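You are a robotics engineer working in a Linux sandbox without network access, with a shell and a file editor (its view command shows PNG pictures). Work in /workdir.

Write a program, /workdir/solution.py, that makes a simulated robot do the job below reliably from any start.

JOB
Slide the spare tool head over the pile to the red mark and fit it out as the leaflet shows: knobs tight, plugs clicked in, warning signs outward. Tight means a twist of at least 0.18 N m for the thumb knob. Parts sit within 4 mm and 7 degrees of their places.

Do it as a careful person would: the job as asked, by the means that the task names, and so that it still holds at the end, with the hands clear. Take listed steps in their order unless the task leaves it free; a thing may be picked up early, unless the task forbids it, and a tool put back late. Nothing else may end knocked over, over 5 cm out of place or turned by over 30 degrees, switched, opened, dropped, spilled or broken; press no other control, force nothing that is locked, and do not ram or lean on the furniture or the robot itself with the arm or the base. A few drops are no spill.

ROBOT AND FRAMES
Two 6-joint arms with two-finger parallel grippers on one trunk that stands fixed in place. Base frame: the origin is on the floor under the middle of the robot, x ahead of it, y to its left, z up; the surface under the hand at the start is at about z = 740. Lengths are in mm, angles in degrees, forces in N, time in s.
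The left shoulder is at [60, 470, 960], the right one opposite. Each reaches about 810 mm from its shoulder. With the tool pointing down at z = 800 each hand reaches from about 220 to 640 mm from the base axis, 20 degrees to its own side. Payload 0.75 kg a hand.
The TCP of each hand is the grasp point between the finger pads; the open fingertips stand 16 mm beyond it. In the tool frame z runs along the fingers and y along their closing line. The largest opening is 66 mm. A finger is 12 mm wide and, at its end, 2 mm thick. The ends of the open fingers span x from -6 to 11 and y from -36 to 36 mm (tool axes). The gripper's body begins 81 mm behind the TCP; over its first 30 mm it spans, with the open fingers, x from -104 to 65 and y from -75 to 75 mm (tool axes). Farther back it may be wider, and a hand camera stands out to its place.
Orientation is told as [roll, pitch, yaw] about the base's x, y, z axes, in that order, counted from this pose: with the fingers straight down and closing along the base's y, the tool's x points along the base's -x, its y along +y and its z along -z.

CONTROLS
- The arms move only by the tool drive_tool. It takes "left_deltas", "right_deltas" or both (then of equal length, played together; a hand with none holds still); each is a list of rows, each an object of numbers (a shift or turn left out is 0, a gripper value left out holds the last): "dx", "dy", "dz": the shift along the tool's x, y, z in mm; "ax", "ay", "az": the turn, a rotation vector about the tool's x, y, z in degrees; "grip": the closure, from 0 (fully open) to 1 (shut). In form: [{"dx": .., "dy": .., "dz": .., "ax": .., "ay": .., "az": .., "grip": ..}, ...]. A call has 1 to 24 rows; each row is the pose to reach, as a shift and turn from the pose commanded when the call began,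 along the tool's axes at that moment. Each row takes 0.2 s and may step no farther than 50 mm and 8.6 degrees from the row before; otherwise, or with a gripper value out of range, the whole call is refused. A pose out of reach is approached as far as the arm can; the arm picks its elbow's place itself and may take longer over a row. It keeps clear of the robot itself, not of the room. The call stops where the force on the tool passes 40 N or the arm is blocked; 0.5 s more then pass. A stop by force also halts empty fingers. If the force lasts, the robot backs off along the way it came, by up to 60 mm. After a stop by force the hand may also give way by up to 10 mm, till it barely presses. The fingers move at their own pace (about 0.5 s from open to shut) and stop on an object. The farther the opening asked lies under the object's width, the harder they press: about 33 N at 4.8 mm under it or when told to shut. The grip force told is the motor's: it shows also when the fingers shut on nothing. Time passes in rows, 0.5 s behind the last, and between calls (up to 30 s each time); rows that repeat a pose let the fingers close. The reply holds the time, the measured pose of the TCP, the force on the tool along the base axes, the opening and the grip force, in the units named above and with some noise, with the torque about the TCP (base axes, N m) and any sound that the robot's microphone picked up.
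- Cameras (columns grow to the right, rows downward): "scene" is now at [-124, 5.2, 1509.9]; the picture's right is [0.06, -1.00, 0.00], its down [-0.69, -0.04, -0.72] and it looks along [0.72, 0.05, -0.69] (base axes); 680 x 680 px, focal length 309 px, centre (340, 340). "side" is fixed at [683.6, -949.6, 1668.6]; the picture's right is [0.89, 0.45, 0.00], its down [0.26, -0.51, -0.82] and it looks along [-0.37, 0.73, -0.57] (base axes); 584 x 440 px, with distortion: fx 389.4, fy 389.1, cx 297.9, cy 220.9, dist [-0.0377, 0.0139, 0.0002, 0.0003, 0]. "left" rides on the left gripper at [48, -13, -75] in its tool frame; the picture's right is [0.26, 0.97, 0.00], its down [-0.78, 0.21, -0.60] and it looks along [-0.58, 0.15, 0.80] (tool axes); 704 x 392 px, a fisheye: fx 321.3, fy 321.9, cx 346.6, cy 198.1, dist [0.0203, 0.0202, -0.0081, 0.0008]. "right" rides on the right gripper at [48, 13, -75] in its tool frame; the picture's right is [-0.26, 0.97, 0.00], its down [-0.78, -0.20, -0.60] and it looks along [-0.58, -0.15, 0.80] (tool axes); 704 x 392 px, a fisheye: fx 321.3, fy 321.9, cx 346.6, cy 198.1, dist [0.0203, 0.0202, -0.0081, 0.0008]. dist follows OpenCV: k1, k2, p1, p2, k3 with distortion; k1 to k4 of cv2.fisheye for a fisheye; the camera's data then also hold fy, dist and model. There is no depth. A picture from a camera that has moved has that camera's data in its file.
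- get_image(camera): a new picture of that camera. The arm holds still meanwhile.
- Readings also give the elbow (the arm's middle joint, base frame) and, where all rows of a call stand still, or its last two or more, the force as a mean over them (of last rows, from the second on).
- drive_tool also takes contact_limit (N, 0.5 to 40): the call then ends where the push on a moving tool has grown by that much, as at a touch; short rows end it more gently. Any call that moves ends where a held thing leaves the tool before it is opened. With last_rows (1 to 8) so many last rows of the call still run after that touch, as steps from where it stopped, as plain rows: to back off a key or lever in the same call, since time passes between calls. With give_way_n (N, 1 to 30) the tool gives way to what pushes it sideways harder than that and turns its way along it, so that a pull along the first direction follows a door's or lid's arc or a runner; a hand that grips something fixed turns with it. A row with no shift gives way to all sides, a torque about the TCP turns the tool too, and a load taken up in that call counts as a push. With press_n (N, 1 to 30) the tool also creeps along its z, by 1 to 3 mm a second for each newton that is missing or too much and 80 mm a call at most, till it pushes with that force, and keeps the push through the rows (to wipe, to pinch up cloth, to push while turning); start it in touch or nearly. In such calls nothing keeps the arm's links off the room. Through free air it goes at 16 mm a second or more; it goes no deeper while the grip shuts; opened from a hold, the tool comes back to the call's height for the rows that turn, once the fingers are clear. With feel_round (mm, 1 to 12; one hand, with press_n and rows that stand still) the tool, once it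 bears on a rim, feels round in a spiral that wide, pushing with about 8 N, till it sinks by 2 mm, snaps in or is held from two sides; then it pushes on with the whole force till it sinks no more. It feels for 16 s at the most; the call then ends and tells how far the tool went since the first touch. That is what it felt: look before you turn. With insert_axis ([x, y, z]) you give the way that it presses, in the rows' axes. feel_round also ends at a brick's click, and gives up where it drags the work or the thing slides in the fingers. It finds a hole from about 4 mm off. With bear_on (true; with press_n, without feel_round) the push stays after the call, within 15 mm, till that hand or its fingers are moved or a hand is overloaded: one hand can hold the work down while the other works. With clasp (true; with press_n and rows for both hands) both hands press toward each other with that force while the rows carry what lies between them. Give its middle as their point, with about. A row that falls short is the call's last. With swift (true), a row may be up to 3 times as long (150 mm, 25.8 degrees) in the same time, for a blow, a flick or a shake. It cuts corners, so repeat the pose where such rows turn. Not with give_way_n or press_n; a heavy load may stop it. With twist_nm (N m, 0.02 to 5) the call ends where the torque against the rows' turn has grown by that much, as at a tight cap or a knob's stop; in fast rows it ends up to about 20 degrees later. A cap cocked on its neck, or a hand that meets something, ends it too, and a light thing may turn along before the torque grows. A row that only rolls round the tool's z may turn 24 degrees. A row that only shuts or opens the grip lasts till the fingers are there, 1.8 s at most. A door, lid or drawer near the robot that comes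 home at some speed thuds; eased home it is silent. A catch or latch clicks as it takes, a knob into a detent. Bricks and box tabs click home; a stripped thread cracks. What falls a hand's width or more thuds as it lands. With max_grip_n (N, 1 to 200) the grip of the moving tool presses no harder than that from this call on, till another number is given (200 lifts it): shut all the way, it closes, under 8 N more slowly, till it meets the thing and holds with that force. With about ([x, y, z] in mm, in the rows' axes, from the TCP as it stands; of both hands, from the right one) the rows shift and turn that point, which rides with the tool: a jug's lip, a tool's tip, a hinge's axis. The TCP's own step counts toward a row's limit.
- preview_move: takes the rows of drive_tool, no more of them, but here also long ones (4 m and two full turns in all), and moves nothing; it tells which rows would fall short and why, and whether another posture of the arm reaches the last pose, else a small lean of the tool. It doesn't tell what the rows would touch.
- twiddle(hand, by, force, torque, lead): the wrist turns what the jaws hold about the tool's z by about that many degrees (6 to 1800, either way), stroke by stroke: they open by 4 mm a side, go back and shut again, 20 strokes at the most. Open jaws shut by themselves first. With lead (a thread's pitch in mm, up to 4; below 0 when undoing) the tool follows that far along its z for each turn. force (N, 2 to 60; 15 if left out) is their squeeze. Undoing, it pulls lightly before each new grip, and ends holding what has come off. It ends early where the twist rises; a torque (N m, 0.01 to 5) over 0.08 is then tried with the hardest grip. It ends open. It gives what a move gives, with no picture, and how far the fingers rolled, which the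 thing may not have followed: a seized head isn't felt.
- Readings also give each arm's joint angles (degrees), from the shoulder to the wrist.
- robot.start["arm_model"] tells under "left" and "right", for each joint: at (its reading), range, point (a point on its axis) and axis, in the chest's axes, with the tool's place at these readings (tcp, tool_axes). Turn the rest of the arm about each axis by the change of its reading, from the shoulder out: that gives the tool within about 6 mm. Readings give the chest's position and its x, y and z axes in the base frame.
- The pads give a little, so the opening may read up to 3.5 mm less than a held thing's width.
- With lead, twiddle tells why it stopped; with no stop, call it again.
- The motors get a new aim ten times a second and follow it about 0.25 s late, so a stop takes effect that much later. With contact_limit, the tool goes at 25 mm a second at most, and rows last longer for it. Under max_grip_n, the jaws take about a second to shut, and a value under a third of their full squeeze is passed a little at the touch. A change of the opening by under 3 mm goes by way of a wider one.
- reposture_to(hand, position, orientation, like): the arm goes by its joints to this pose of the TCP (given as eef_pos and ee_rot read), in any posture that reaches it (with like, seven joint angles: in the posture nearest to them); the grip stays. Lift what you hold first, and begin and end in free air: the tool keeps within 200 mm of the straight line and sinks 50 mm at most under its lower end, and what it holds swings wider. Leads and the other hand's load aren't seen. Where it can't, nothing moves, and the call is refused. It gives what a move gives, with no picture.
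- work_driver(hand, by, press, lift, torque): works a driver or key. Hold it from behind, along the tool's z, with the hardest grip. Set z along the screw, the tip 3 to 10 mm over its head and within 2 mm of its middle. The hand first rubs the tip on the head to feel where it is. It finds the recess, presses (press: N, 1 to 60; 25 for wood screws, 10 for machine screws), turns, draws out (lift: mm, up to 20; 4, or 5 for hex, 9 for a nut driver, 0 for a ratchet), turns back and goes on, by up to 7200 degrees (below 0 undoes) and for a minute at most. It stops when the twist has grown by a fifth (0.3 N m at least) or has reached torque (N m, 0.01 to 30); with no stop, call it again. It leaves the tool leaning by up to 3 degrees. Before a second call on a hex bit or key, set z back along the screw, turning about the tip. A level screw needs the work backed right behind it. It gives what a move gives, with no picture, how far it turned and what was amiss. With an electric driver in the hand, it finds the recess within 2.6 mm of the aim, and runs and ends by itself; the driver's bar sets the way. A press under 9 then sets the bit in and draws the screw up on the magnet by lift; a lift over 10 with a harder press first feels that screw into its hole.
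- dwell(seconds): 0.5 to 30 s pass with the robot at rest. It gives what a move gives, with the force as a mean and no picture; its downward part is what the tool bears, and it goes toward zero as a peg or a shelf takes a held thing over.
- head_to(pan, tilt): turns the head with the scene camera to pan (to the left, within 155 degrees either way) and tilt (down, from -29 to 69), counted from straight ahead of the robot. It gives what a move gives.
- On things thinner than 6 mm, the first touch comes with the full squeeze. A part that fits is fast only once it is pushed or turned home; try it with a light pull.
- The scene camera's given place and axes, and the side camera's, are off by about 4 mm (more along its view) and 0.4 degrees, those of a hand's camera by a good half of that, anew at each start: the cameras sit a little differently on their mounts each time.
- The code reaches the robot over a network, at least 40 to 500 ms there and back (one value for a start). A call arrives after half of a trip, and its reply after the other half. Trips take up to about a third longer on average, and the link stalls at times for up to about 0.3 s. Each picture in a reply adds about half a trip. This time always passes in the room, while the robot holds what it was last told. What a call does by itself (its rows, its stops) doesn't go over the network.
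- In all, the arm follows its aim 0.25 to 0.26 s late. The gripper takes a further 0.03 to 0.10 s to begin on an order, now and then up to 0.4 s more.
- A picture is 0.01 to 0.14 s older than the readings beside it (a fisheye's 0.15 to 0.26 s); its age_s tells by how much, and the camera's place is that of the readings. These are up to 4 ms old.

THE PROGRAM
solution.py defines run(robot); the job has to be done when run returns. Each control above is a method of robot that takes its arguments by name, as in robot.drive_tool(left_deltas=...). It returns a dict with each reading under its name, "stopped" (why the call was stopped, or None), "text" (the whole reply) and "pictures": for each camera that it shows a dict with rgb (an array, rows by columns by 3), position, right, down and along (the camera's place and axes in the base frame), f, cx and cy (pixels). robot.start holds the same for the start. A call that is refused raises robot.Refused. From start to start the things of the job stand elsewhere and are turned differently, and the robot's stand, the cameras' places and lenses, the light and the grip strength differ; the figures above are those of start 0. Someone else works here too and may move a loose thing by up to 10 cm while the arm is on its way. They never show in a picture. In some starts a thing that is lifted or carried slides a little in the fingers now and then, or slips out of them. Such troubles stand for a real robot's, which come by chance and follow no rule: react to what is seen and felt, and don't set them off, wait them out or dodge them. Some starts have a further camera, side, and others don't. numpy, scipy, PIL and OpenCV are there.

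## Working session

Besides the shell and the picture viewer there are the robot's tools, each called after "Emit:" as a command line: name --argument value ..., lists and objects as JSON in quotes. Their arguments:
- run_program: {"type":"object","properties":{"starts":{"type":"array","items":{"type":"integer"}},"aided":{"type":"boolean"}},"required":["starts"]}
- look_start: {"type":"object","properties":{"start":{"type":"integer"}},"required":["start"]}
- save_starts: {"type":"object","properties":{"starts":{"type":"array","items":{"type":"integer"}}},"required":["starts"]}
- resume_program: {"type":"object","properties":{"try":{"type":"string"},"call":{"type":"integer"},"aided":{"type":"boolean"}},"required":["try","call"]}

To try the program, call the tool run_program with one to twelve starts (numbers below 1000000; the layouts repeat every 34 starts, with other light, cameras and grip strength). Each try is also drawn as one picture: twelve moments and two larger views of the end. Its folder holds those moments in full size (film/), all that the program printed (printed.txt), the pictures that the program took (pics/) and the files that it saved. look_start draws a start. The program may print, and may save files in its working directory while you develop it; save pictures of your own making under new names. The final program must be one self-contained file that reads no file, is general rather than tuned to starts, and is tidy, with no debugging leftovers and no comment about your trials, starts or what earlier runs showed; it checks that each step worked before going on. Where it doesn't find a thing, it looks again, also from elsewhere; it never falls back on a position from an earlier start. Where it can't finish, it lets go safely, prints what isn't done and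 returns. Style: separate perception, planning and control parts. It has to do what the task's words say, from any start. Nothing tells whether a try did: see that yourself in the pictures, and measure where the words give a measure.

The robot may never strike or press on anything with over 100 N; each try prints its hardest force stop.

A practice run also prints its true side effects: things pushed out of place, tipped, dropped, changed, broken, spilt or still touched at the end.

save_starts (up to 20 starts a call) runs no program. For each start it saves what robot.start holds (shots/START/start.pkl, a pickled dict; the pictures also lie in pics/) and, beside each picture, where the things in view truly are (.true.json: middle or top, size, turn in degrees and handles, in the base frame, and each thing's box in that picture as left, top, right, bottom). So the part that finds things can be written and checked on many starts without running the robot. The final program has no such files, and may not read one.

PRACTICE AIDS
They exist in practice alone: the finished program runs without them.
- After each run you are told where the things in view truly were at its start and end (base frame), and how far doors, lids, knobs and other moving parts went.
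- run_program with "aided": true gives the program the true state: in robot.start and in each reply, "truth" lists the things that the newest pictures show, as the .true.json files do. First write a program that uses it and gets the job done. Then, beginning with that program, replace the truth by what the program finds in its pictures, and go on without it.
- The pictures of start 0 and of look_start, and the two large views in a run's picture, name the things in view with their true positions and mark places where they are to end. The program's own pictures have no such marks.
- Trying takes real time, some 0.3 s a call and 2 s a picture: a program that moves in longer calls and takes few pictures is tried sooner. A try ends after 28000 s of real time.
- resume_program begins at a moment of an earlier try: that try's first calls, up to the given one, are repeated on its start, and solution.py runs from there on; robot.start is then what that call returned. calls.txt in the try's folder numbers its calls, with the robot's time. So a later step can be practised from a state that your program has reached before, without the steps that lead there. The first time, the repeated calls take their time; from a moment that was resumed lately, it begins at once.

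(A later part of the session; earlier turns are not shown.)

```bash
cd /workdir && ls && wc -l src/*.py && tail -40 runs/010_start10/printed.txt
```

```text
__pycache__
ba0.pkl
ba0.py
build.py
crop.py
dev.py
em.py
em2.py
em3.py
fix1.pkl
fix2.py
fix3.pkl
fix3.py
fix4.pkl
fix4.py
fixfit.py
fr.pkl
fr.py
fr2.py
lay.py
mkviews.py
mont.py
partfit.py
partfit2.py
pba.py
pics
plot.py
pnp7.pkl
pnp7b.pkl
runs
shots
solution.py
src
start0
t1.py
t2.py
t3.py
truth.py
v
views.pkl
vis.py
xarm.py
xlib.py
zoom.py
   13 src/00_head.py
  238 src/10_geometry.py
   72 src/15_linkage.py
   45 src/20_models.py
   49 src/22_fixture.py
   93 src/24_parts.py
  196 src/40_camera.py
  121 src/42_calibration.py
  827 total
left_joint angles: [1.3, 18.7, 0.0, 158.9, 157.2, 38.3, -174.9]
left_elbow: [212.9, 465.9, 1225.0]
left han
STOP  None time_s: 109.9
left_eef_pos: [342.8, 415.7, 770.6]
left_ee_rot: [-3.4, -39.9, -17.9]
left_wrist_force: [-3.0, -0.9, 9.8]
left_moment: [0.1, 0.36, 0.11]
left_width: 0.0
left_finger_force: 0.0
left_joint angles: [1.3, 19.3, 0.0, 158.9, 157.2, 38.3, -174.9]
left_elbow: [215.0, 465.9, 1224.1]
left hand o
STOP  None time_s: 111.0
left_eef_pos: [343.1, 416.2, 768.0]
left_ee_rot: [-3.6, -39.6, -18.2]
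left_wrist_force: [-4.2, -1.7, 9.9]
left_moment: [0.0, 0.34, 0.2]
left_width: 0.0
left_finger_force: 0.0
left_joint angles: [0.8, 20.0, 0.0, 158.6, 156.3, 38.4, -174.9]
left_elbow: [219.0, 468.0, 1222.1]
left hand ou
Traceback (most recent call last):
  File "solution.py", line 21, in run
    a.drive([shifted(P,(0,0,dz))]*4); out.append((az,t,dz,a.cmd,a.tool,a.last['left_wrist_force'],a.last['left_moment'],a.last['text']))
    ~~~~~~~^^^^^^^^^^^^^^^^^^^^^^^^^
  File "/workdir/xarm.py", line 19, in drive
    s.last=s.r.drive_tool(**{s.n+'_deltas':rows},**kw); s.cmd=part[-1]
           ~~~~~~~~~~~~~~^^^^^^^^^^^^^^^^^^^^^^^^^^^^^
Refused: row 1 steps farther than a row can; nothing moved
```

```bash
cd /workdir && cat src/00_head.py src/10_geometry.py src/15_linkage.py src/20_models.py
```

```text
"""Slide the spare tool head to the red mark and fit it out as its leaflet shows.

Lengths are in mm and angles in degrees. Poses are 4 x 4 matrices. The file has
five parts: geometry, models, perception, planning and control; run() is last.
"""
import copy
import itertools

import cv2
import numpy as np
from scipy.spatial import ConvexHull
from scipy.spatial.transform import Rotation


# =============================================================================
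# Geometry
# =============================================================================

UP = np.array([0.0, 0.0, 1.0])


def vec(*values):
    return np.array(values, float)


def unit(v):
    return v / (np.linalg.norm(v, axis=-1, keepdims=True) + 1e-12)


def norm(v):
    return float(np.linalg.norm(v))


def wrap(angle, period=360.0):
    return (angle + period / 2) % period - period / 2


def turn(rotvec):
    """Rotation matrix of a rotation vector."""
    return cv2.Rodrigues(np.radians(np.asarray(rotvec, float)))[0]


def turn_vector(matrix):
    return Rotation.from_matrix(matrix[:3, :3]).as_rotvec(degrees=True)


def rot_y(angle):
    return turn([0, angle, 0])


def rot_z(angle):
    return turn([0, 0, angle])


def pose(position=(0, 0, 0), rotation=None):
    matrix = np.eye(4)
    matrix[:3, 3] = position
    if rotation is not None:
        matrix[:3, :3] = rotation
    return matrix


def inverse(matrix):
    return pose(-matrix[:3, :3].T @ matrix[:3, 3], matrix[:3, :3].T)


def apply(matrix, points):
    return np.asarray(points, float) @ matrix[:3, :3].T + matrix[:3, 3]


def shifted(matrix, offset):
    return pose(offset) @ matrix


def nudged(matrix, twist, pivot):
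    """The pose turned about a pivot by twist[3:], then shifted by twist[:3]."""
    rotation = turn(twist[3:])
    return pose(twist[:3] + pivot - rotation @ pivot, rotation) @ matrix


def twist_between(start, end):
    """Shift and turn, along the outer axes, that take one pose to another."""
    return np.r_[end[:3, 3] - start[:3, 3], turn_vector(end[:3, :3] @ start[:3, :3].T)]


def blend(start, end, share):
    return nudged(start, share * twist_between(start, end), start[:3, 3])


def heading(v):
    return float(np.degrees(np.arctan2(v[1], v[0])))


def angle_between(a, b):
    return float(np.degrees(np.arccos(np.clip(unit(a) @ unit(b), -1, 1))))


def aligning(a, b):
    """The least rotation that takes direction a to direction b."""
    axis = np.cross(a, b)
    if norm(axis) < 1e-9:
        axis = np.cross(a, [0.6, 0.8, 0.0])
    return turn(unit(axis) * angle_between(a, b))


class Body:
    """A rigid thing: convex solids that hide and block, and the edges it shows.

    Every solid and edge carries the name of a colour of PALETTE.
    """

    def __init__(self, step):
        self.step = step            # spacing of the edge samples
        self.hulls = []             # (plane normals, plane offsets)
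        self.drums = []             # upright cylinders: x, y, radius, z0, z1
        self.flanks = []            # cone flanks: x, y, r0, z0, r1, z1
        self.hull_corners, self.hull_colours, self.drum_colours = [], [], []
        self.points, self.tangents = np.zeros((0, 3)), np.zeros((0, 3))
        self.corners = np.zeros((0, 3))

    def _add_edge(self, points, tangents):
        self.points = np.vstack([self.points, points])
        self.tangents = np.vstack([self.tangents, tangents])

    def lines(self, corners, closed=False):
        corners = np.array(corners, float)
        ends = np.roll(corners, -1, 0) if closed else corners[1:]
        for a, b in zip(corners, ends):
            count = max(1, round(norm(b - a) / self.step))
            share = (np.arange(count)[:, None] + 0.5) / count
            self._add_edge(a + share * (b - a), np.tile(unit(b - a), (count, 1)))
        return self

    def rectangle(self, xs, ys, z):
        return self.lines([(xs[i], ys[j], z) for i, j in ((0, 0), (1, 0), (1, 1), (0, 1))], True)

    def circle(self, x, y, z, radius):
        count = max(14, round(2 * np.pi * radius / min(self.step, 3.0)))
        a = np.arange(count) * 2 * np.pi / count
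        self._add_edge(np.c_[x + radius * np.cos(a), y + radius * np.sin(a), z + 0 * a],
                       np.c_[-np.sin(a), np.cos(a), 0 * a])
        return self

    def hull(self, corners, colour):
        planes = np.unique(ConvexHull(corners).equations.round(6), axis=0)
        self.hulls.append((planes[:, :3], -planes[:, 3]))
        self.hull_corners.append(corners)
        self.hull_colours.append(colour)
        self.corners = np.vstack([self.corners, corners])
        return self

    def box(self, xs, ys, zs, colour, edges=True):
        self.hull(np.array(list(itertools.product(xs, ys, zs)), float), colour)
        if edges:
            self.rectangle(xs, ys, zs[0]).rectangle(xs, ys, zs[1])
            for x, y in itertools.product(xs, ys):
                self.lines([(x, y, zs[0]), (x, y, zs[1])])
        return self

    def lathe(self, sections, x=0.0, y=0.0):
        """Turned sections (z0, z1, r0, r1, colour) about an upright axis."""
        for z0, z1, r0, r1, colour in sections:
            self.flanks.append((x, y, r0, z0, r1, z1))
            slices = 1 + int(abs(r1 - r0) / 1.6)
            zs, rs = np.linspace(z0, z1, slices + 1), np.linspace(r0, r1, slices + 1)
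            for i in range(slices):
                self.drums.append((x, y, min(rs[i], rs[i + 1]), zs[i], zs[i + 1]))
                self.drum_colours.append(colour)
            rim = [(x + i * r, y + j * r, z) for r, z in ((r0, z0), (r1, z1))
                   for i, j in ((1, 0), (0, 1), (-1, 0), (0, -1))]
            self.corners = np.vstack([self.corners, rim])
        for radius, z in {(s[2 + i], s[i]) for s in sections for i in (0, 1)}:
            self.circle(x, y, z, radius)
        return self

    def outline(self, eye):
        """Edge samples and their tangents, with the flanks' outlines as seen from eye."""
        points, tangents = [self.points], [self.tangents]
        for x, y, r0, z0, r1, z1 in self.flanks:
            count = round((z1 - z0) / self.step)
            away = vec(eye[0] - x, eye[1] - y)
            cosine = (r0 + (r1 - r0) * (eye[2] - z0) / (z1 - z0)) / (norm(away) + 1e-9)
            if count == 0 or abs(cosine) > 0.95:
                continue
            share = (np.arange(count)[:, None] + 0.5) / count
            for sign in (1, -1):
                a = np.arctan2(away[1], away[0]) + sign * np.arccos(cosine)
                low, high = (vec(x + r * np.cos(a), y + r * np.sin(a), z)
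                             for r, z in ((r0, z0), (r1, z1)))
                points.append(low + share * (high - low))
                tangents.append(np.tile(unit(high - low), (count, 1)))
        return np.vstack(points), np.vstack(tangents)

    def entries(self, eye, rays, grow=0.0):
        """For each solid, the multiple of each ray at which it enters (inf: it misses)."""
        found = []
        with np.errstate(divide="ignore", invalid="ignore"):
            for normals, offsets in self.hulls:
                rate = rays @ normals.T + 1e-12
                reach = (offsets + grow - normals @ eye) / rate
                near = np.where(rate < 0, reach, 0).max(1).clip(0)
                far = np.where(rate > 0, reach, np.inf).min(1)
                found.append(np.where(near < far, near, np.inf)[None])
            if self.drums:
                x, y, radius, z0, z1 = np.array(self.drums).T[:, :, None]
                dx, dy = eye[0] - x, eye[1] - y
                a = rays[:, 0] ** 2 + rays[:, 1] ** 2 + 1e-12
                b = dx * rays[:, 0] + dy * rays[:, 1]
                root = np.sqrt(b * b - a * (dx * dx + dy * dy - (radius + grow) ** 2))
                low, high = (z0 - grow - eye[2]) / rays[:, 2], (z1 + grow - eye[2]) / rays[:, 2]
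                near = np.maximum((-b - root) / a, np.minimum(low, high)).clip(0)
                far = np.minimum((-b + root) / a, np.maximum(low, high))
                found.append(np.where(near < far, near, np.inf))
        return np.vstack(found)

    def hides(self, eye, points, grow):
        return self.entries(eye, points - eye, grow).min(0) < 1.0

    def skin(self, spacing):
        """Points spread over the outer surface, with the solids' edges among them."""
        found = []
        for corners in self.hull_corners:
            for a, b, c in corners[ConvexHull(corners).simplices]:
                count = int(2 * max(norm(b - a), norm(c - a), norm(c - b)) / spacing) + 1
                i, j = np.triu_indices(count + 1)
                found.append(a + np.outer(i, b - a) / count + np.outer(count - j, c - a) / count)
        for x, y, radius, z0, z1 in self.drums:
            a, z = np.meshgrid(np.linspace(0, 2 * np.pi, 24), np.linspace(z0, z1, 12))
            found.append(np.c_[x + radius * np.cos(a.ravel()), y + radius * np.sin(a.ravel()), z.ravel()])
        points = np.vstack(found)
        points = points[self.distance(points) > -0.01]
        points = points[np.argsort(-np.linalg.norm(points - points.mean(0), axis=1))]
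        return points[np.unique(np.floor(points / spacing), axis=0, return_index=True)[1]]

    def distance(self, points):
        """Distance from each point to the nearest solid (negative inside)."""
        least = np.full(len(points), np.inf)
        for normals, offsets in self.hulls:
            over = points @ normals.T - offsets
            if len(offsets) == 6:
                gap = np.linalg.norm(over.clip(0), axis=1) + over.max(1).clip(None, 0)
            else:
                gap = over.max(1)
            least = np.minimum(least, gap)
        for x, y, radius, z0, z1 in self.drums:
            out = np.hypot(points[:, 0] - x, points[:, 1] - y) - radius
            off = np.maximum(z0 - points[:, 2], points[:, 2] - z1)
            gap = np.hypot(out.clip(0), off.clip(0)) + np.maximum(out, off).clip(None, 0)
            least = np.minimum(least, gap)
        return least



DOWNWARD = np.diag([-1.0, 1.0, -1.0])       # the tool's axes at roll, pitch and yaw 0


def leaning(azimuth, lean):
    """Tool axes with the fingers pointing down and, by lean, toward an azimuth."""
    return rot_z(azimuth) @ rot_y(-lean) @ DOWNWARD


class Linkage:
    """One arm's joints: waist, shoulder, elbow, forearm roll, wrist pitch, wrist roll."""

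    UPPER, FORE, HAND = vec(60, 0, 300), 300.0, 199.7
    AXES = np.eye(3)[[2, 1, 1, 2, 1, 2]]
    STRETCH = 602.0         # the farthest that the wrist is sent from the shoulder

    def __init__(self, shoulder):
        self.shoulder = np.array(shoulder, float)

    def frames(self, joints):
        """The frame of each joint, and last that of the tool."""
        links = [0 * UP, self.UPPER, 0 * UP, self.FORE * UP, 0 * UP, self.HAND * UP]
        chain = [pose(self.shoulder)]
        for axis, angle, link in zip(self.AXES, joints, links):
            chain.append(chain[-1] @ pose(rotation=turn(axis * angle)) @ pose(link))
        return chain

    def tool(self, joints):
        return self.frames(joints)[-1]

    def jacobian(self, joints):
        """Twist of the tool per degree of each joint."""
        *frames, tool = self.frames(joints)
        axes = np.array([f[:3, :3] @ axis for f, axis in zip(frames, self.AXES)])
        levers = tool[:3, 3] - np.array([f[:3, 3] for f in frames])
        return np.c_[np.radians(np.cross(axes, levers)), axes].T

    def wrist(self, tools):
        """The wrist's place as seen from the shoulder; takes stacks of poses too."""
        return tools[..., :3, 3] - self.HAND * tools[..., :3, 2] - self.shoulder

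    def stretch(self, tools):
        return np.linalg.norm(self.wrist(tools), axis=-1)

    def joints(self, tools):
        """Joint angles, elbow up, for a pose or a stack of poses."""
        x, y, z = np.moveaxis(self.wrist(tools), -1, 0)
        a, b, c = norm(self.UPPER), self.FORE, self.stretch(tools)
        crank = np.arctan2(self.UPPER[0], self.UPPER[2])
        waist = np.arctan2(y, x)
        rise = np.arccos(np.clip((a * a + c * c - b * b) / (2 * a * c), -1, 1))
        shoulder = np.arctan2(np.hypot(x, y), z) - rise - crank
        elbow = np.arccos(np.clip((c * c - a * a - b * b) / (2 * a * b), -1, 1)) + crank
        forearm = Rotation.from_euler("ZY", np.stack([waist, shoulder + elbow], -1)).as_matrix()
        m = np.swapaxes(forearm, -1, -2) @ tools[..., :3, :3]
        return np.degrees(np.stack([
            waist, shoulder, elbow, np.arctan2(m[..., 1, 2], m[..., 0, 2]),
            np.arccos(m[..., 2, 2].clip(-1, 1)), np.arctan2(m[..., 2, 1], -m[..., 2, 0])], -1))

    def reaches(self, tools, spare=0.0):
        """Are the poses within reach, and away from the wrist's flip and end stops?"""
        joints = np.abs(self.joints(tools))
        return ((self.stretch(tools) <= self.STRETCH - spare) & (joints[..., 3] < 100)
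                & (joints[..., 4] > 14) & (joints[..., 4] < 122) & (joints[..., 5] < 168))

    def pulled_in(self, tool, spare):
        """The pose, drawn level toward the shoulder as far as the reach demands."""
        wrist = self.wrist(tool)
        room = np.sqrt((self.STRETCH - spare) ** 2 - wrist[2] ** 2)
        level = wrist * (1, 1, 0)
        return shifted(tool, -unit(level) * max(0.0, norm(level) - room))


# =============================================================================
# Models: the hand, the fixture and the parts
# =============================================================================

OPENING = 66.0
PINCH = vec(2.5, 0, 6)          # the middle of the pads, in the tool's frame


def make_finger():
    """The finger on the tool's +y side, at an opening of 0."""
    finger = Body(3.0)
    finger.hull(vec((7.7, 0.3, 15.6), (-2, 0.2, 15.2), (7.5, 1.2, 15.6), (-2, 1.2, 15.2),
                    (19, 5.8, -40), (19.2, 24.3, -40), (-27, 7, -52), (-23, 25, -42),
                    (19, 8, -60), (19, 26, -60), (-22, 8, -60), (-22, 26, -60)), "dark")
    finger.hull(vec(*[(x, y, z) for x, z in ((18, -39), (25, -45), (27.3, -51), (25, -57), (18, -61))
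                      for y in (1.7 - 0.103 * z, 26.2)]), "dark")
    finger.box((-21, 19), (8, 26.2), (-82, -60), "dark", edges=False)
    finger.lines([(19, 5.8, -39.7), (7.7, 0.3, 15.6), (-2, 0.2, 15.0), (-25.5, 6.7, -48.5)])
    finger.lines([(7.5, 1.1, 15.8), (19.2, 24.3, -40)])
    return finger


def make_palm():
    """The gripper's body with its two cameras."""
    palm = Body(10.0)
    palm.box((-25, 25), (-75, 75), (-115, -81), "dark")
    palm.box((25, 65), (-28, 28), (-100, -70), "dark")
    palm.box((-104, -25), (-26, 26), (-150, -98), "dark")
    palm.box((-32, 32), (-40, 40), (-200, -115), "dark")
    return palm


FINGER, PALM = make_finger(), make_palm()
FINGER_SKIN, PALM_SKIN = FINGER.skin(6.0), PALM.skin(14.0)


def fingers_at(tool, width):
    """Both fingers as (body, pose); the second one is the mirror image of the first."""
    return [(FINGER, tool @ pose((0, side * width / 2, 0), np.diag([1, side, 1]))) for side in (1, -1)]


def finger_skins(width):
    return np.vstack([apply(where, FINGER_SKIN) for _, where in fingers_at(np.eye(4), width)])
```

```bash
cd /workdir && cat src/22_fixture.py src/24_parts.py
```

```text
# The fixture, about the table point under the head. The frame and the racks are
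# given about the head's first place, with x ahead and y to the left.
TRAVEL = 40.0                   # of the head, toward -y, from its first place to the mark
PLATE_TOP, CARRIAGE_TOP, STUD_TOP = 99.7, 111.5, 115.5
HANDLE = vec(46.3, 30, 138)


def make_head():
    head = Body(4.0)
    head.box((-70.1, 16.5), (-140.3, 140.3), (86.5, PLATE_TOP), "plate")
    head.box((15.8, 78.8), (-55.2, 55.2), (86.5, CARRIAGE_TOP), "plate", edges=False)
    head.rectangle((15.8, 78.8), (-55.2, 55.2), CARRIAGE_TOP)
    head.circle(46, -30, CARRIAGE_TOP, 3.3)
    head.lathe([(CARRIAGE_TOP, 123, 6, 6, "steel"), (123, 150.5, 11, 11, "red")], *HANDLE[:2])
    for side in (1, -1):
        for x, y, radius in ((-8, 74, 12.9), (-10, 24, 9.8), (-57.9, 22, 3.4)):
            head.circle(x, side * y, PLATE_TOP, radius)
        head.rectangle((-20.1, -11.7), (side * 112.8, side * 133.3), PLATE_TOP)
        head.lathe([(PLATE_TOP, STUD_TOP, 2.6, 2.6, "steel")], -58.2, side * 86)
        head.box((-42.9, -29.1), (side * 38.5, side * 50.5), (PLATE_TOP, 113), "dark")
    return head


def make_frame():
    frame, middle = Body(9.0), -TRAVEL / 2

    def across(half):
        return middle - half, middle + half

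    frame.box((-89.6, 96.6), across(203.8), (0, 9.3), "grey")
    frame.box((-65.1, 50), across(170.5), (9.3, 45.2), "paper")
    frame.box((78, 101), across(199), (107, 112.2), "paper")
    for side in (1, -1):
        frame.box((19.6, 97.5), (middle + side * 182.2, middle + side * 197.8), (9.3, 106.1), "grey")
    for x in (31, 62):
        frame.box((x - 5, x + 5), across(182), (91, 101), "steel", edges=False)
    return frame


def make_racks():
    racks = Body(9.0)
    racks.box((-19.8, 100.6), (-440.6, -270.3), (0, 14.8), "wood")
    racks.box((-130.3, 90.5), (230.2, 401), (0, 26.5), "wood")
    return racks


HEAD, FRAME, RACKS = make_head(), make_frame(), make_racks()


class Kind:
    """A sort of part. Its frame has the origin at its foot and z along its upright axis."""

    def __init__(self, name, body, seats, entry, grasps, folds):
        self.name, self.body, self.skin = name, body, body.skin(5.0)
        self.seats = [pose(seat) for seat in seats]     # its places on the head
        self.entry = entry          # height over its place at which it is just clear
        self.grasps = np.array([tool for tool, _, _ in grasps])
        self.widths, self.costs = (np.array([grasp[i] for grasp in grasps]) for i in (1, 2))
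        self.symmetries = np.array([pose(rotation=rot_z(360 * i / folds)) for i in range(folds)])
        self.round = folds > 2
        self.height = body.corners[:, 2].max()
        self.middle = (body.corners.min(0) + body.corners.max(0)) / 2


def pinches(point, width, azimuth=0, leans=range(-60, 81, 10), best=20, cost=0.0, rolls=(0,)):
    """Grasps about a point of a part, as (tool pose, width, cost)."""
    grasps = []
    for lean, roll in itertools.product(leans, rolls):
        axes = leaning(azimuth, lean) @ turn([roll, 0, 0])
        price = cost + abs(lean - best) / 40 + max(0, lean - 45) / 15 + (lean < 0) + abs(roll) / 4
        grasps.append((pose(point - axes @ PINCH, axes), width, price))
    return grasps


def pair(x, y, z):
    return [(x, -y, z), (x, y, z)]


def make_sucker(name, cup, shank, flange, grip, shoulder, colours, place):
    shell, band = colours
    body = Body(2.5).lathe([
        (0, 7.2, cup, 4, band), (7.2, 11.5, 4, 4, band), (11.5, 16.6, shank - 4.7, shank, shell),
        (16.6, shoulder, shank, shank, shell), (shoulder, shoulder + 5, flange, flange, shell),
        (shoulder + 5, 62.5, grip, grip, shell), (62.5, 67, grip, grip, band),
        (67, 73, grip, grip, shell)]).circle(0, 0, 73.6, 4.1)
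    return Kind(name, body, pair(*place, PLATE_TOP - shoulder), shoulder,
                pinches(vec(0, 0, shoulder + 18), 2 * grip), 36)


def make_plug(name, stem, radius, top, spot, colour, places):
    body = Body(1.5).lathe([(0, stem, 3.4, 3.4, "brass"), (stem, top, radius, radius, colour)])
    body.circle(0, 0, top + 0.6, spot)
    return Kind(name, body, [vec(*place) - stem * UP for place in places], stem,
                pinches(vec(0, 0, stem + 14), 2 * radius), 36)


def make_knob():
    body = Body(1.5).lathe([(0, 4, 9.6, 9.6, "dark"), (4, 15, 7.2, 7.2, "dark"),
                            (15, 27, 14.7, 14.7, "dark")]).circle(0, 0, 28.6, 10.2)
    return Kind("thumb knob", body, pair(-58.2, 86, PLATE_TOP + 3), STUD_TOP - PLATE_TOP - 3,
                pinches(vec(0, 0, 23), 29.4, best=0), 36)


def make_separator():
    body = Body(2.5).box((-16, 11.7), (-12, 12), (65.5, 68.4), "yellow").circle(0, 0, 68.4, 3.7)
    body.box((-16, -13), (-11.9, 11.9), (6, 65.5), "yellow")
    body.box((-46.3, -13), (-11.8, 11.8), (3, 6), "yellow").box((-45, -10.5), (-13, 13), (0, 3), "dark")
    body.lathe([(8.4, 16, 9.2, 9.2, "dark")], -34, 0)
    body.lines([(-16.1, y, z) for y, z in ((2.5, 21.6), (2.5, 55.5), (-2.5, 55.5), (-2.5, 21.6))], True)
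    grasps = pinches(vec(-13, 0, 70), 24, best=25) + pinches(vec(-13, 0, 70), 24, 180, best=0, cost=1)
    return Kind("sheet separator", body, pair(-58.2, 86, PLATE_TOP - 65.5), STUD_TOP - PLATE_TOP,
                grasps, 1)


def make_guide():
    body = Body(2.5).box((-8.6, 8.6), (-12.4, 12.4), (52.8, 73.4), "dark")
    body.box((-3.4, 3.4), (-9.5, 9.5), (0, 52.8), "dark")
    grasps = (pinches(vec(0, 0, 66), 26, rolls=(0, -5, 5))
              + pinches(vec(0, 0, 66), 18, 90, rolls=(0, -5, 5)))
    return Kind("rear guide", body, pair(-15.9, 123, PLATE_TOP - 52.8), 52.8, grasps, 2)


def make_guard():
    body = Body(3.0).box((-2, 2), (-44.7, 44.7), (0, 47.3), "dark")
    for side in (1, -1):
        body.lines([(-2.1, side * y, z) for y, z in
                    ((5.3, 16), (32.8, 16), (32.8, 44.3), (5.3, 44.3))], True)
    grasps = [grasp for azimuth in (90, -90) for y in (0, -20, 20) for grasp in
              pinches(vec(0, y, 43), 4, azimuth, cost=abs(y) / 20, rolls=(0, -5, 5))]
    return Kind("sucker guard", body, [(-36, 0, PLATE_TOP + 2)], 11.3, grasps, 1)


SEPARATOR, KNOB, GUIDE, GUARD = make_separator(), make_knob(), make_guide(), make_guard()
FORWARDER = make_sucker("forwarding sucker", 10.1, 12.2, 17, 11.3, 44, ("pale", "green"), (-8, 74))
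LIFTER = make_sucker("lifting sucker", 8.6, 8.9, 13.6, 8.3, 45, ("dark", "dark"), (-10, 24))
VALVE = make_plug("vacuum valve", 20, 11.8, 41.7, 6.9, "blue", [(46, -30, CARRIAGE_TOP)])
NOZZLE = make_plug("blower nozzle", 22.4, 7.8, 45.2, 4.6, "brass", pair(-57.9, 22, PLATE_TOP))

# The leaflet's steps after the slide, in its order.
STEPS = [SEPARATOR, KNOB, LIFTER, FORWARDER, VALVE, NOZZLE, GUARD, GUIDE]
```

```bash
cd /workdir && cat src/40_camera.py src/42_calibration.py
```

```text
# =============================================================================
# Perception: pictures, and fitting a body's edges to them
# =============================================================================

class View:
    """One picture of a hand camera. Its pose is the best belief and may be refined."""

    def __init__(self, picture, width=0.0):
        self.width = width              # the hand's opening
        self.mount = np.eye(4)          # the camera in the tool's frame
        self.rgb = np.ascontiguousarray(picture["rgb"])
        self.focal = vec(picture["f"], picture["fy"])
        self.centre = vec(picture["cx"], picture["cy"])
        self.warp = np.array(picture["dist"], float)
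        u, _, vt = np.linalg.svd(np.c_[picture["right"], picture["down"], picture["along"]])
        self.read_pose = pose(picture["position"], u @ vt)
        self.pose = self.read_pose.copy()
        self.tone = np.log(cv2.GaussianBlur(self.rgb.astype(np.float32), (0, 0), 0.7) + 20)
        self.size = vec(self.rgb.shape[1], self.rgb.shape[0])
        self._grain = {}

    @property
    def eye(self):
        return self.pose[:3, 3]

    @property
    def tool(self):
        return self.pose @ inverse(self.mount)

    def fingers(self):
        return fingers_at(self.tool, self.width)

    def _bend(self, angle):
        a2, k = angle * angle, self.warp
        return 1 + a2 * (k[0] + a2 * (k[1] + a2 * (k[2] + a2 * k[3])))

    def project(self, points):
        local = (points - self.eye) @ self.pose[:3, :3]
        radius = np.hypot(local[..., 0], local[..., 1]) + 1e-9
        angle = np.minimum(np.arctan2(radius, local[..., 2]), 1.6)
        gain = angle * self._bend(angle) / radius
        return self.centre + self.focal * local[..., :2] * gain[..., None]

    def rays(self, pixels):
        flat = (np.asarray(pixels, float) - self.centre) / self.focal
        radius = np.linalg.norm(flat, axis=-1, keepdims=True) + 1e-9
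        angle = radius
        for _ in range(6):
            angle = radius / self._bend(angle)
        local = np.concatenate([flat / radius * np.sin(angle), np.cos(angle)], -1)
        return local @ self.pose[:3, :3].T

    def on_level(self, pixels, z):
        rays = self.rays(pixels)
        return self.eye + rays * ((z - self.eye[2]) / np.minimum(rays[..., 2:], -1e-3))

    def shows(self, pixels, border=4):
        inside = ((pixels > border) & (pixels < self.size - 1 - border)).all(-1)
        return inside & (np.linalg.norm(pixels - self.centre, axis=-1) < 352 - border)

    def grain(self, blur):
        """Edge direction (as a doubled angle) per pixel, saturating with contrast."""
        if blur not in self._grain:
            gx = cv2.Sobel(self.tone, cv2.CV_32F, 1, 0, scale=1 / 8)
            gy = cv2.Sobel(self.tone, cv2.CV_32F, 0, 1, scale=1 / 8)
            xx, xy, yy = (gx * gx).mean(2), (gx * gy).mean(2), (gy * gy).mean(2)
            field = np.dstack([xx - yy, 2 * xy]) / (xx + yy + 0.03 ** 2)[..., None]
            self._grain[blur] = cv2.GaussianBlur(field, (0, 0), blur) if blur else field
        return self._grain[blur]


def sample(image, pixels):
    """Bilinear samples of an image at an array of pixels of any shape."""
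    flat = pixels.reshape(-1, 2).astype(np.float32)
    padded = np.zeros((-(-len(flat) // 1024) * 1024, 2), np.float32)
    padded[:len(flat)] = flat
    out = cv2.remap(image, padded.reshape(-1, 1024, 2), None, cv2.INTER_LINEAR,
                    borderMode=cv2.BORDER_REPLICATE)
    return out.reshape(len(padded), -1)[:len(flat)].reshape(pixels.shape[:-1] + (-1,))


def hidden(eye, points, things, grow):
    """Which points lie behind any of the things, a list of (body, pose)."""
    mask = np.zeros(len(points), bool)
    for body, where in things:
        back = inverse(where)
        mask |= body.hides(apply(back, eye), apply(back, points), grow)
    return mask


def visible_edges(view, things, screens=(), grow=1.0):
    """Edge samples of the things that neither they nor the screens hide from the view."""
    points, tangents = [], []
    for body, where in things:
        p, t = body.outline(apply(inverse(where), view.eye))
        points.append(apply(where, p))
        tangents.append(t @ where[:3, :3].T)
    points, tangents = np.vstack(points), np.vstack(tangents)
    keep = view.shows(view.project(points))
    keep &= np.abs((unit(points - view.eye) * tangents).sum(1)) < 0.97
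    points, tangents = points[keep], tangents[keep]
    keep = ~hidden(view.eye, points, things, -0.15) & ~hidden(view.eye, points, screens, grow)
    return points[keep], tangents[keep]


def edge_normals(view, points, tangents):
    pixels = view.project(points)
    along = unit(view.project(points + 0.2 * tangents) - pixels)
    return pixels, np.stack([-along[..., 1], along[..., 0]], -1)


def edge_agreement(view, pixels, normals, blur=0):
    """Per sample, from -1 to 1: does the picture have an edge of that direction there?"""
    field = sample(view.grain(blur), pixels)
    nx, ny = normals[..., 0], normals[..., 1]
    return (field[..., 0] * (nx * nx - ny * ny) + field[..., 1] * 2 * nx * ny) * view.shows(pixels)


def nearest_edges(view, pixels, normals, reach):
    """Offset along each normal to the likeliest edge within reach, and its weight."""
    steps = np.arange(-np.ceil(reach) - 1.5, np.ceil(reach) + 1.6, 0.5)
    line = pixels[:, None] + steps[:, None] * normals[:, None]
    along = np.stack([normals[:, 1], -normals[:, 0]], -1)[:, None]
    rows = [sample(view.tone, line + k * along) for k in (-1, 0, 1)]
    mean = sum(rows) / 3
    across = np.sqrt(((mean[:, 2:] - mean[:, :-2]) ** 2).mean(2))
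    aside = np.sqrt((((rows[2] - rows[0]) / 2)[:, 1:-1] ** 2).mean(2))
    low, mid, high = across[:, :-2], across[:, 1:-1], across[:, 2:]
    clarity = (mid ** 2 - 2 * aside[:, 1:-1] ** 2).clip(0) / (mid ** 2 + 0.035 ** 2)
    merit = clarity * mid ** 0.25 * ((mid >= low) & (mid > high))
    merit = merit * np.exp(-0.5 * (steps[2:-2] / (0.7 * reach)) ** 2)
    i, k = np.arange(len(pixels)), merit.argmax(1)
    fine = 0.25 * (low - high)[i, k] / np.minimum((low - 2 * mid + high)[i, k], -1e-9)
    return steps[2:-2][k] + fine.clip(-0.5, 0.5), clarity[i, k] * (merit[i, k] > 0)


class Fit:
    """Result of an edge fit: the motion found, and how well the picture bears it out."""

    def __init__(self, motion, support, count, covariance):
        self.motion, self.support, self.count = motion, support, count
        self.covariance = covariance
        self.spread = np.sqrt(np.diag(covariance).clip(0))


def fit_edges(view, points, tangents, pivot, freedom, reaches=(6, 4, 3, 2, 1.5, 1.5)):
    """Move edge samples rigidly till they lie on the picture's edges.

    freedom is a 6 x n matrix: its columns are the twists about the pivot that are
    allowed, each as large as one standard deviation of what is known beforehand.
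    """
    count = freedom.shape[1]
    state, covariance, support = np.zeros(count), freedom @ freedom.T, 0.0
    if len(points) < 8:
        return Fit(np.eye(4), 0.0, len(points), covariance)
    for reach in reaches:
        motion = nudged(np.eye(4), freedom @ state, pivot)
        moved = apply(motion, points)
        pixels, normals = edge_normals(view, moved, tangents @ motion[:3, :3].T)
        offsets, weights = nearest_edges(view, pixels, normals, reach)
        weights = weights * view.shows(pixels)
        pull = np.stack([((view.project(moved + 0.1 * axis) - pixels) * normals).sum(1) * 10
                         for axis in np.eye(3)], 1)
        lever = moved - apply(motion, pivot)
        slope = np.c_[pull, np.radians(np.cross(lever, pull))] @ freedom
        change = np.zeros(count)
        for _ in range(4):
            miss = offsets - slope @ change
            trust = weights / (1 + (miss / (0.45 * reach)) ** 2) ** 2 / max(1.0, 0.5 * reach) ** 2
            info = slope.T @ (slope * trust[:, None]) + np.eye(count)
            change = np.linalg.solve(info, slope.T @ (trust * offsets) - state)
        state += change
        support = float(np.mean(weights * (np.abs(offsets - slope @ change) < 1.0)))
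        covariance = freedom @ np.linalg.solve(info, freedom.T)
    return Fit(nudged(np.eye(4), freedom @ state, pivot), support, len(points), covariance)


def best_swing(view, points, tangents, spans, step, blur):
    """Search turns about the eye that bring the edge samples onto edges; best first."""
    pixels, normals = edge_normals(view, points, tangents)
    axes = view.pose[:3, :3].T
    flow = np.stack([view.project(apply(nudged(np.eye(4), np.r_[0, 0, 0, axis], view.eye), points))
                     - pixels for axis in axes], -1)
    grids = [np.arange(-round(s / d), round(s / d) + 1) * d
             for s, d in zip(spans, (step, step, 2 * step))]
    turns = np.stack(np.meshgrid(*grids, indexing="ij"), -1).reshape(-1, 3)
    scores = np.concatenate([
        edge_agreement(view, pixels + np.einsum("pij,tj->tpi", flow, part), normals, blur).mean(1)
        for part in np.array_split(turns, 1 + len(turns) * len(points) // 400000)])
    best = []
    for i in np.argsort(-scores)[:200]:
        if len(best) < 3 and all(norm(turns[i] - other) > 4 * step for other in best):
            best.append(turns[i])
    return [nudged(np.eye(4), np.r_[0, 0, 0, t @ axes], view.eye) for t in best]



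# =============================================================================
# Perception: where the hands truly are
# =============================================================================

class Calibration:
    """Turns an arm's readings into true poses in the fixture's frame.

    It learns six joint offsets, the pose of the arm's stand and that of the camera's
    mount from every picture in which the fixture is seen.
    """

    DOUBT = np.r_[1, 0.6, 0.6, 3, 1.5, 2.5, 40, 40, 4, 0.5, 0.5, 4, 3, 3, 4, 0.3, 0.3, 0.3]
    SCATTER = vec(0.35, 0.35, 0.35, 0.07, 0.07, 0.07)       # what the model leaves over

    def __init__(self, linkage, mount):
        self.linkage = linkage
        self.read_mount = mount             # the camera in the tool's frame, as read
        self.seen_mount = mount             # the same, as the fingers show it
        self.start_from(np.eye(4))

    def start_from(self, base):
        """Begin anew, with a guess at the robot's base in the fixture's frame."""
        self.base, self.sightings = base, []
        self.covariance = np.diag(self.DOUBT ** 2)
        self._adopt(np.zeros(18))

    def _adopt(self, errors):
        self.errors = errors
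        self.stand = nudged(self.base, errors[6:12], apply(self.base, self.linkage.shoulder))
        self.mount = nudged(self.read_mount, errors[12:], self.read_mount[:3, 3])

    @property
    def shoulder(self):
        return apply(self.stand, self.linkage.shoulder)

    def camera(self, joints):
        return self.stand @ self.linkage.tool(joints + self.errors[:6]) @ self.mount

    def tool(self, joints):
        return self.camera(joints) @ inverse(self.seen_mount)

    def flange(self, tools):
        """The poses that the linkage has to take for these true poses of the tool."""
        return inverse(self.stand) @ tools @ self.seen_mount @ inverse(self.mount)

    def joints(self, tools):
        return self.linkage.joints(self.flange(tools)) - self.errors[:6]

    def jacobian(self, joints, point):
        """Twist about a point that rides with the tool, per degree of each joint."""
        true = joints + self.errors[:6]
        lever = point - apply(self.stand, self.linkage.tool(true)[:3, 3])
        shift, spin = (self.stand[:3, :3] @ half for half in np.split(self.linkage.jacobian(true), 2))
        return np.r_[shift + np.radians(np.cross(spin.T, lever)).T, spin]

    def _slope(self, joints):
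        camera = self.camera(joints)
        by_stand = np.eye(6)
        by_stand[:3, 3:] = np.radians(np.cross(np.eye(3), camera[:3, 3] - self.shoulder)).T
        by_mount = np.kron(np.eye(2), (camera @ inverse(self.mount))[:3, :3])
        return np.c_[self.jacobian(joints, camera[:3, 3]), by_stand, by_mount]

    def doubt(self, joints):
        """Covariance of the camera's pose at these readings."""
        slope = self._slope(joints)
        return slope @ self.covariance @ slope.T + np.diag(self.SCATTER ** 2)

    def learn(self, joints, camera, covariance):
        """Take in one sighting, and fit all of them anew; those that misfit count less."""
        weight = np.linalg.inv(covariance + np.diag(self.SCATTER ** 2))
        self.sightings = self.sightings[:12] + self.sightings[12:][-24:] + [(joints, camera, weight)]
        for step in range(4 if len(self.sightings) < 8 else 2):
            info = np.diag(self.DOUBT ** -2.0)
            pull = -info @ self.errors
            for joints, camera, weight in self.sightings:
                slope, miss = self._slope(joints), twist_between(self.camera(joints), camera)
                if step:
                    weight = weight / (1 + miss @ weight @ miss / 30)
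                info += slope.T @ weight @ slope
                pull += slope.T @ weight @ miss
            self.covariance = np.linalg.inv(info)
            self._adopt(self.errors + self.covariance @ pull)


def fit_camera(view, things, screens, doubt):
    """Correct the view's pose by the edges of things whose places are known."""
    slack = np.sqrt(np.diag(doubt))
    swing = norm(slack[3:]) + norm(slack[:3]) / 4
    freedom = np.linalg.cholesky(4 * doubt)
    start, tried = view.pose, []

    def edges():
        return visible_edges(view, things, list(screens) + view.fingers(), 2.0)

    points, tangents = edges()
    swings = [np.eye(4)]
    if swing > 1.0 and len(points) > 40:
        span = min(3 * swing, 9.0)
        swings = best_swing(view, points[::2], tangents[::2], (span, span, span), 0.6, 2.0)
    for first in swings:
        view.pose = inverse(first) @ start
        for reaches in ((8, 6, 4), (3, 2, 1.5, 1.5)) if swing > 1.0 else ((4, 3, 2, 1.5, 1.5),):
            fit = fit_edges(view, *edges(), view.eye, freedom, reaches)
            view.pose = inverse(fit.motion) @ view.pose
        tried.append((fit, view.pose))
    fit, found = max(tried, key=lambda pair: pair[0].support)
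    good = fit.support > 0.45 and fit.count > 60
    view.pose = found if good else start
    return fit if good else None


def fit_mount(view):
    """The camera's pose in the tool's frame, by the edges of the open fingers."""
    tool = view.tool
    for reaches in ((7, 6, 5), (4, 3, 2, 1.5, 1.5)):
        points, tangents = visible_edges(view, fingers_at(tool, view.width))
        fit = fit_edges(view, points, tangents, view.eye, np.diag([1, 1, 1, 0.2, 0.2, 0.2]), reaches)
        tool = fit.motion @ tool
    return inverse(tool) @ view.pose, fit.support
```

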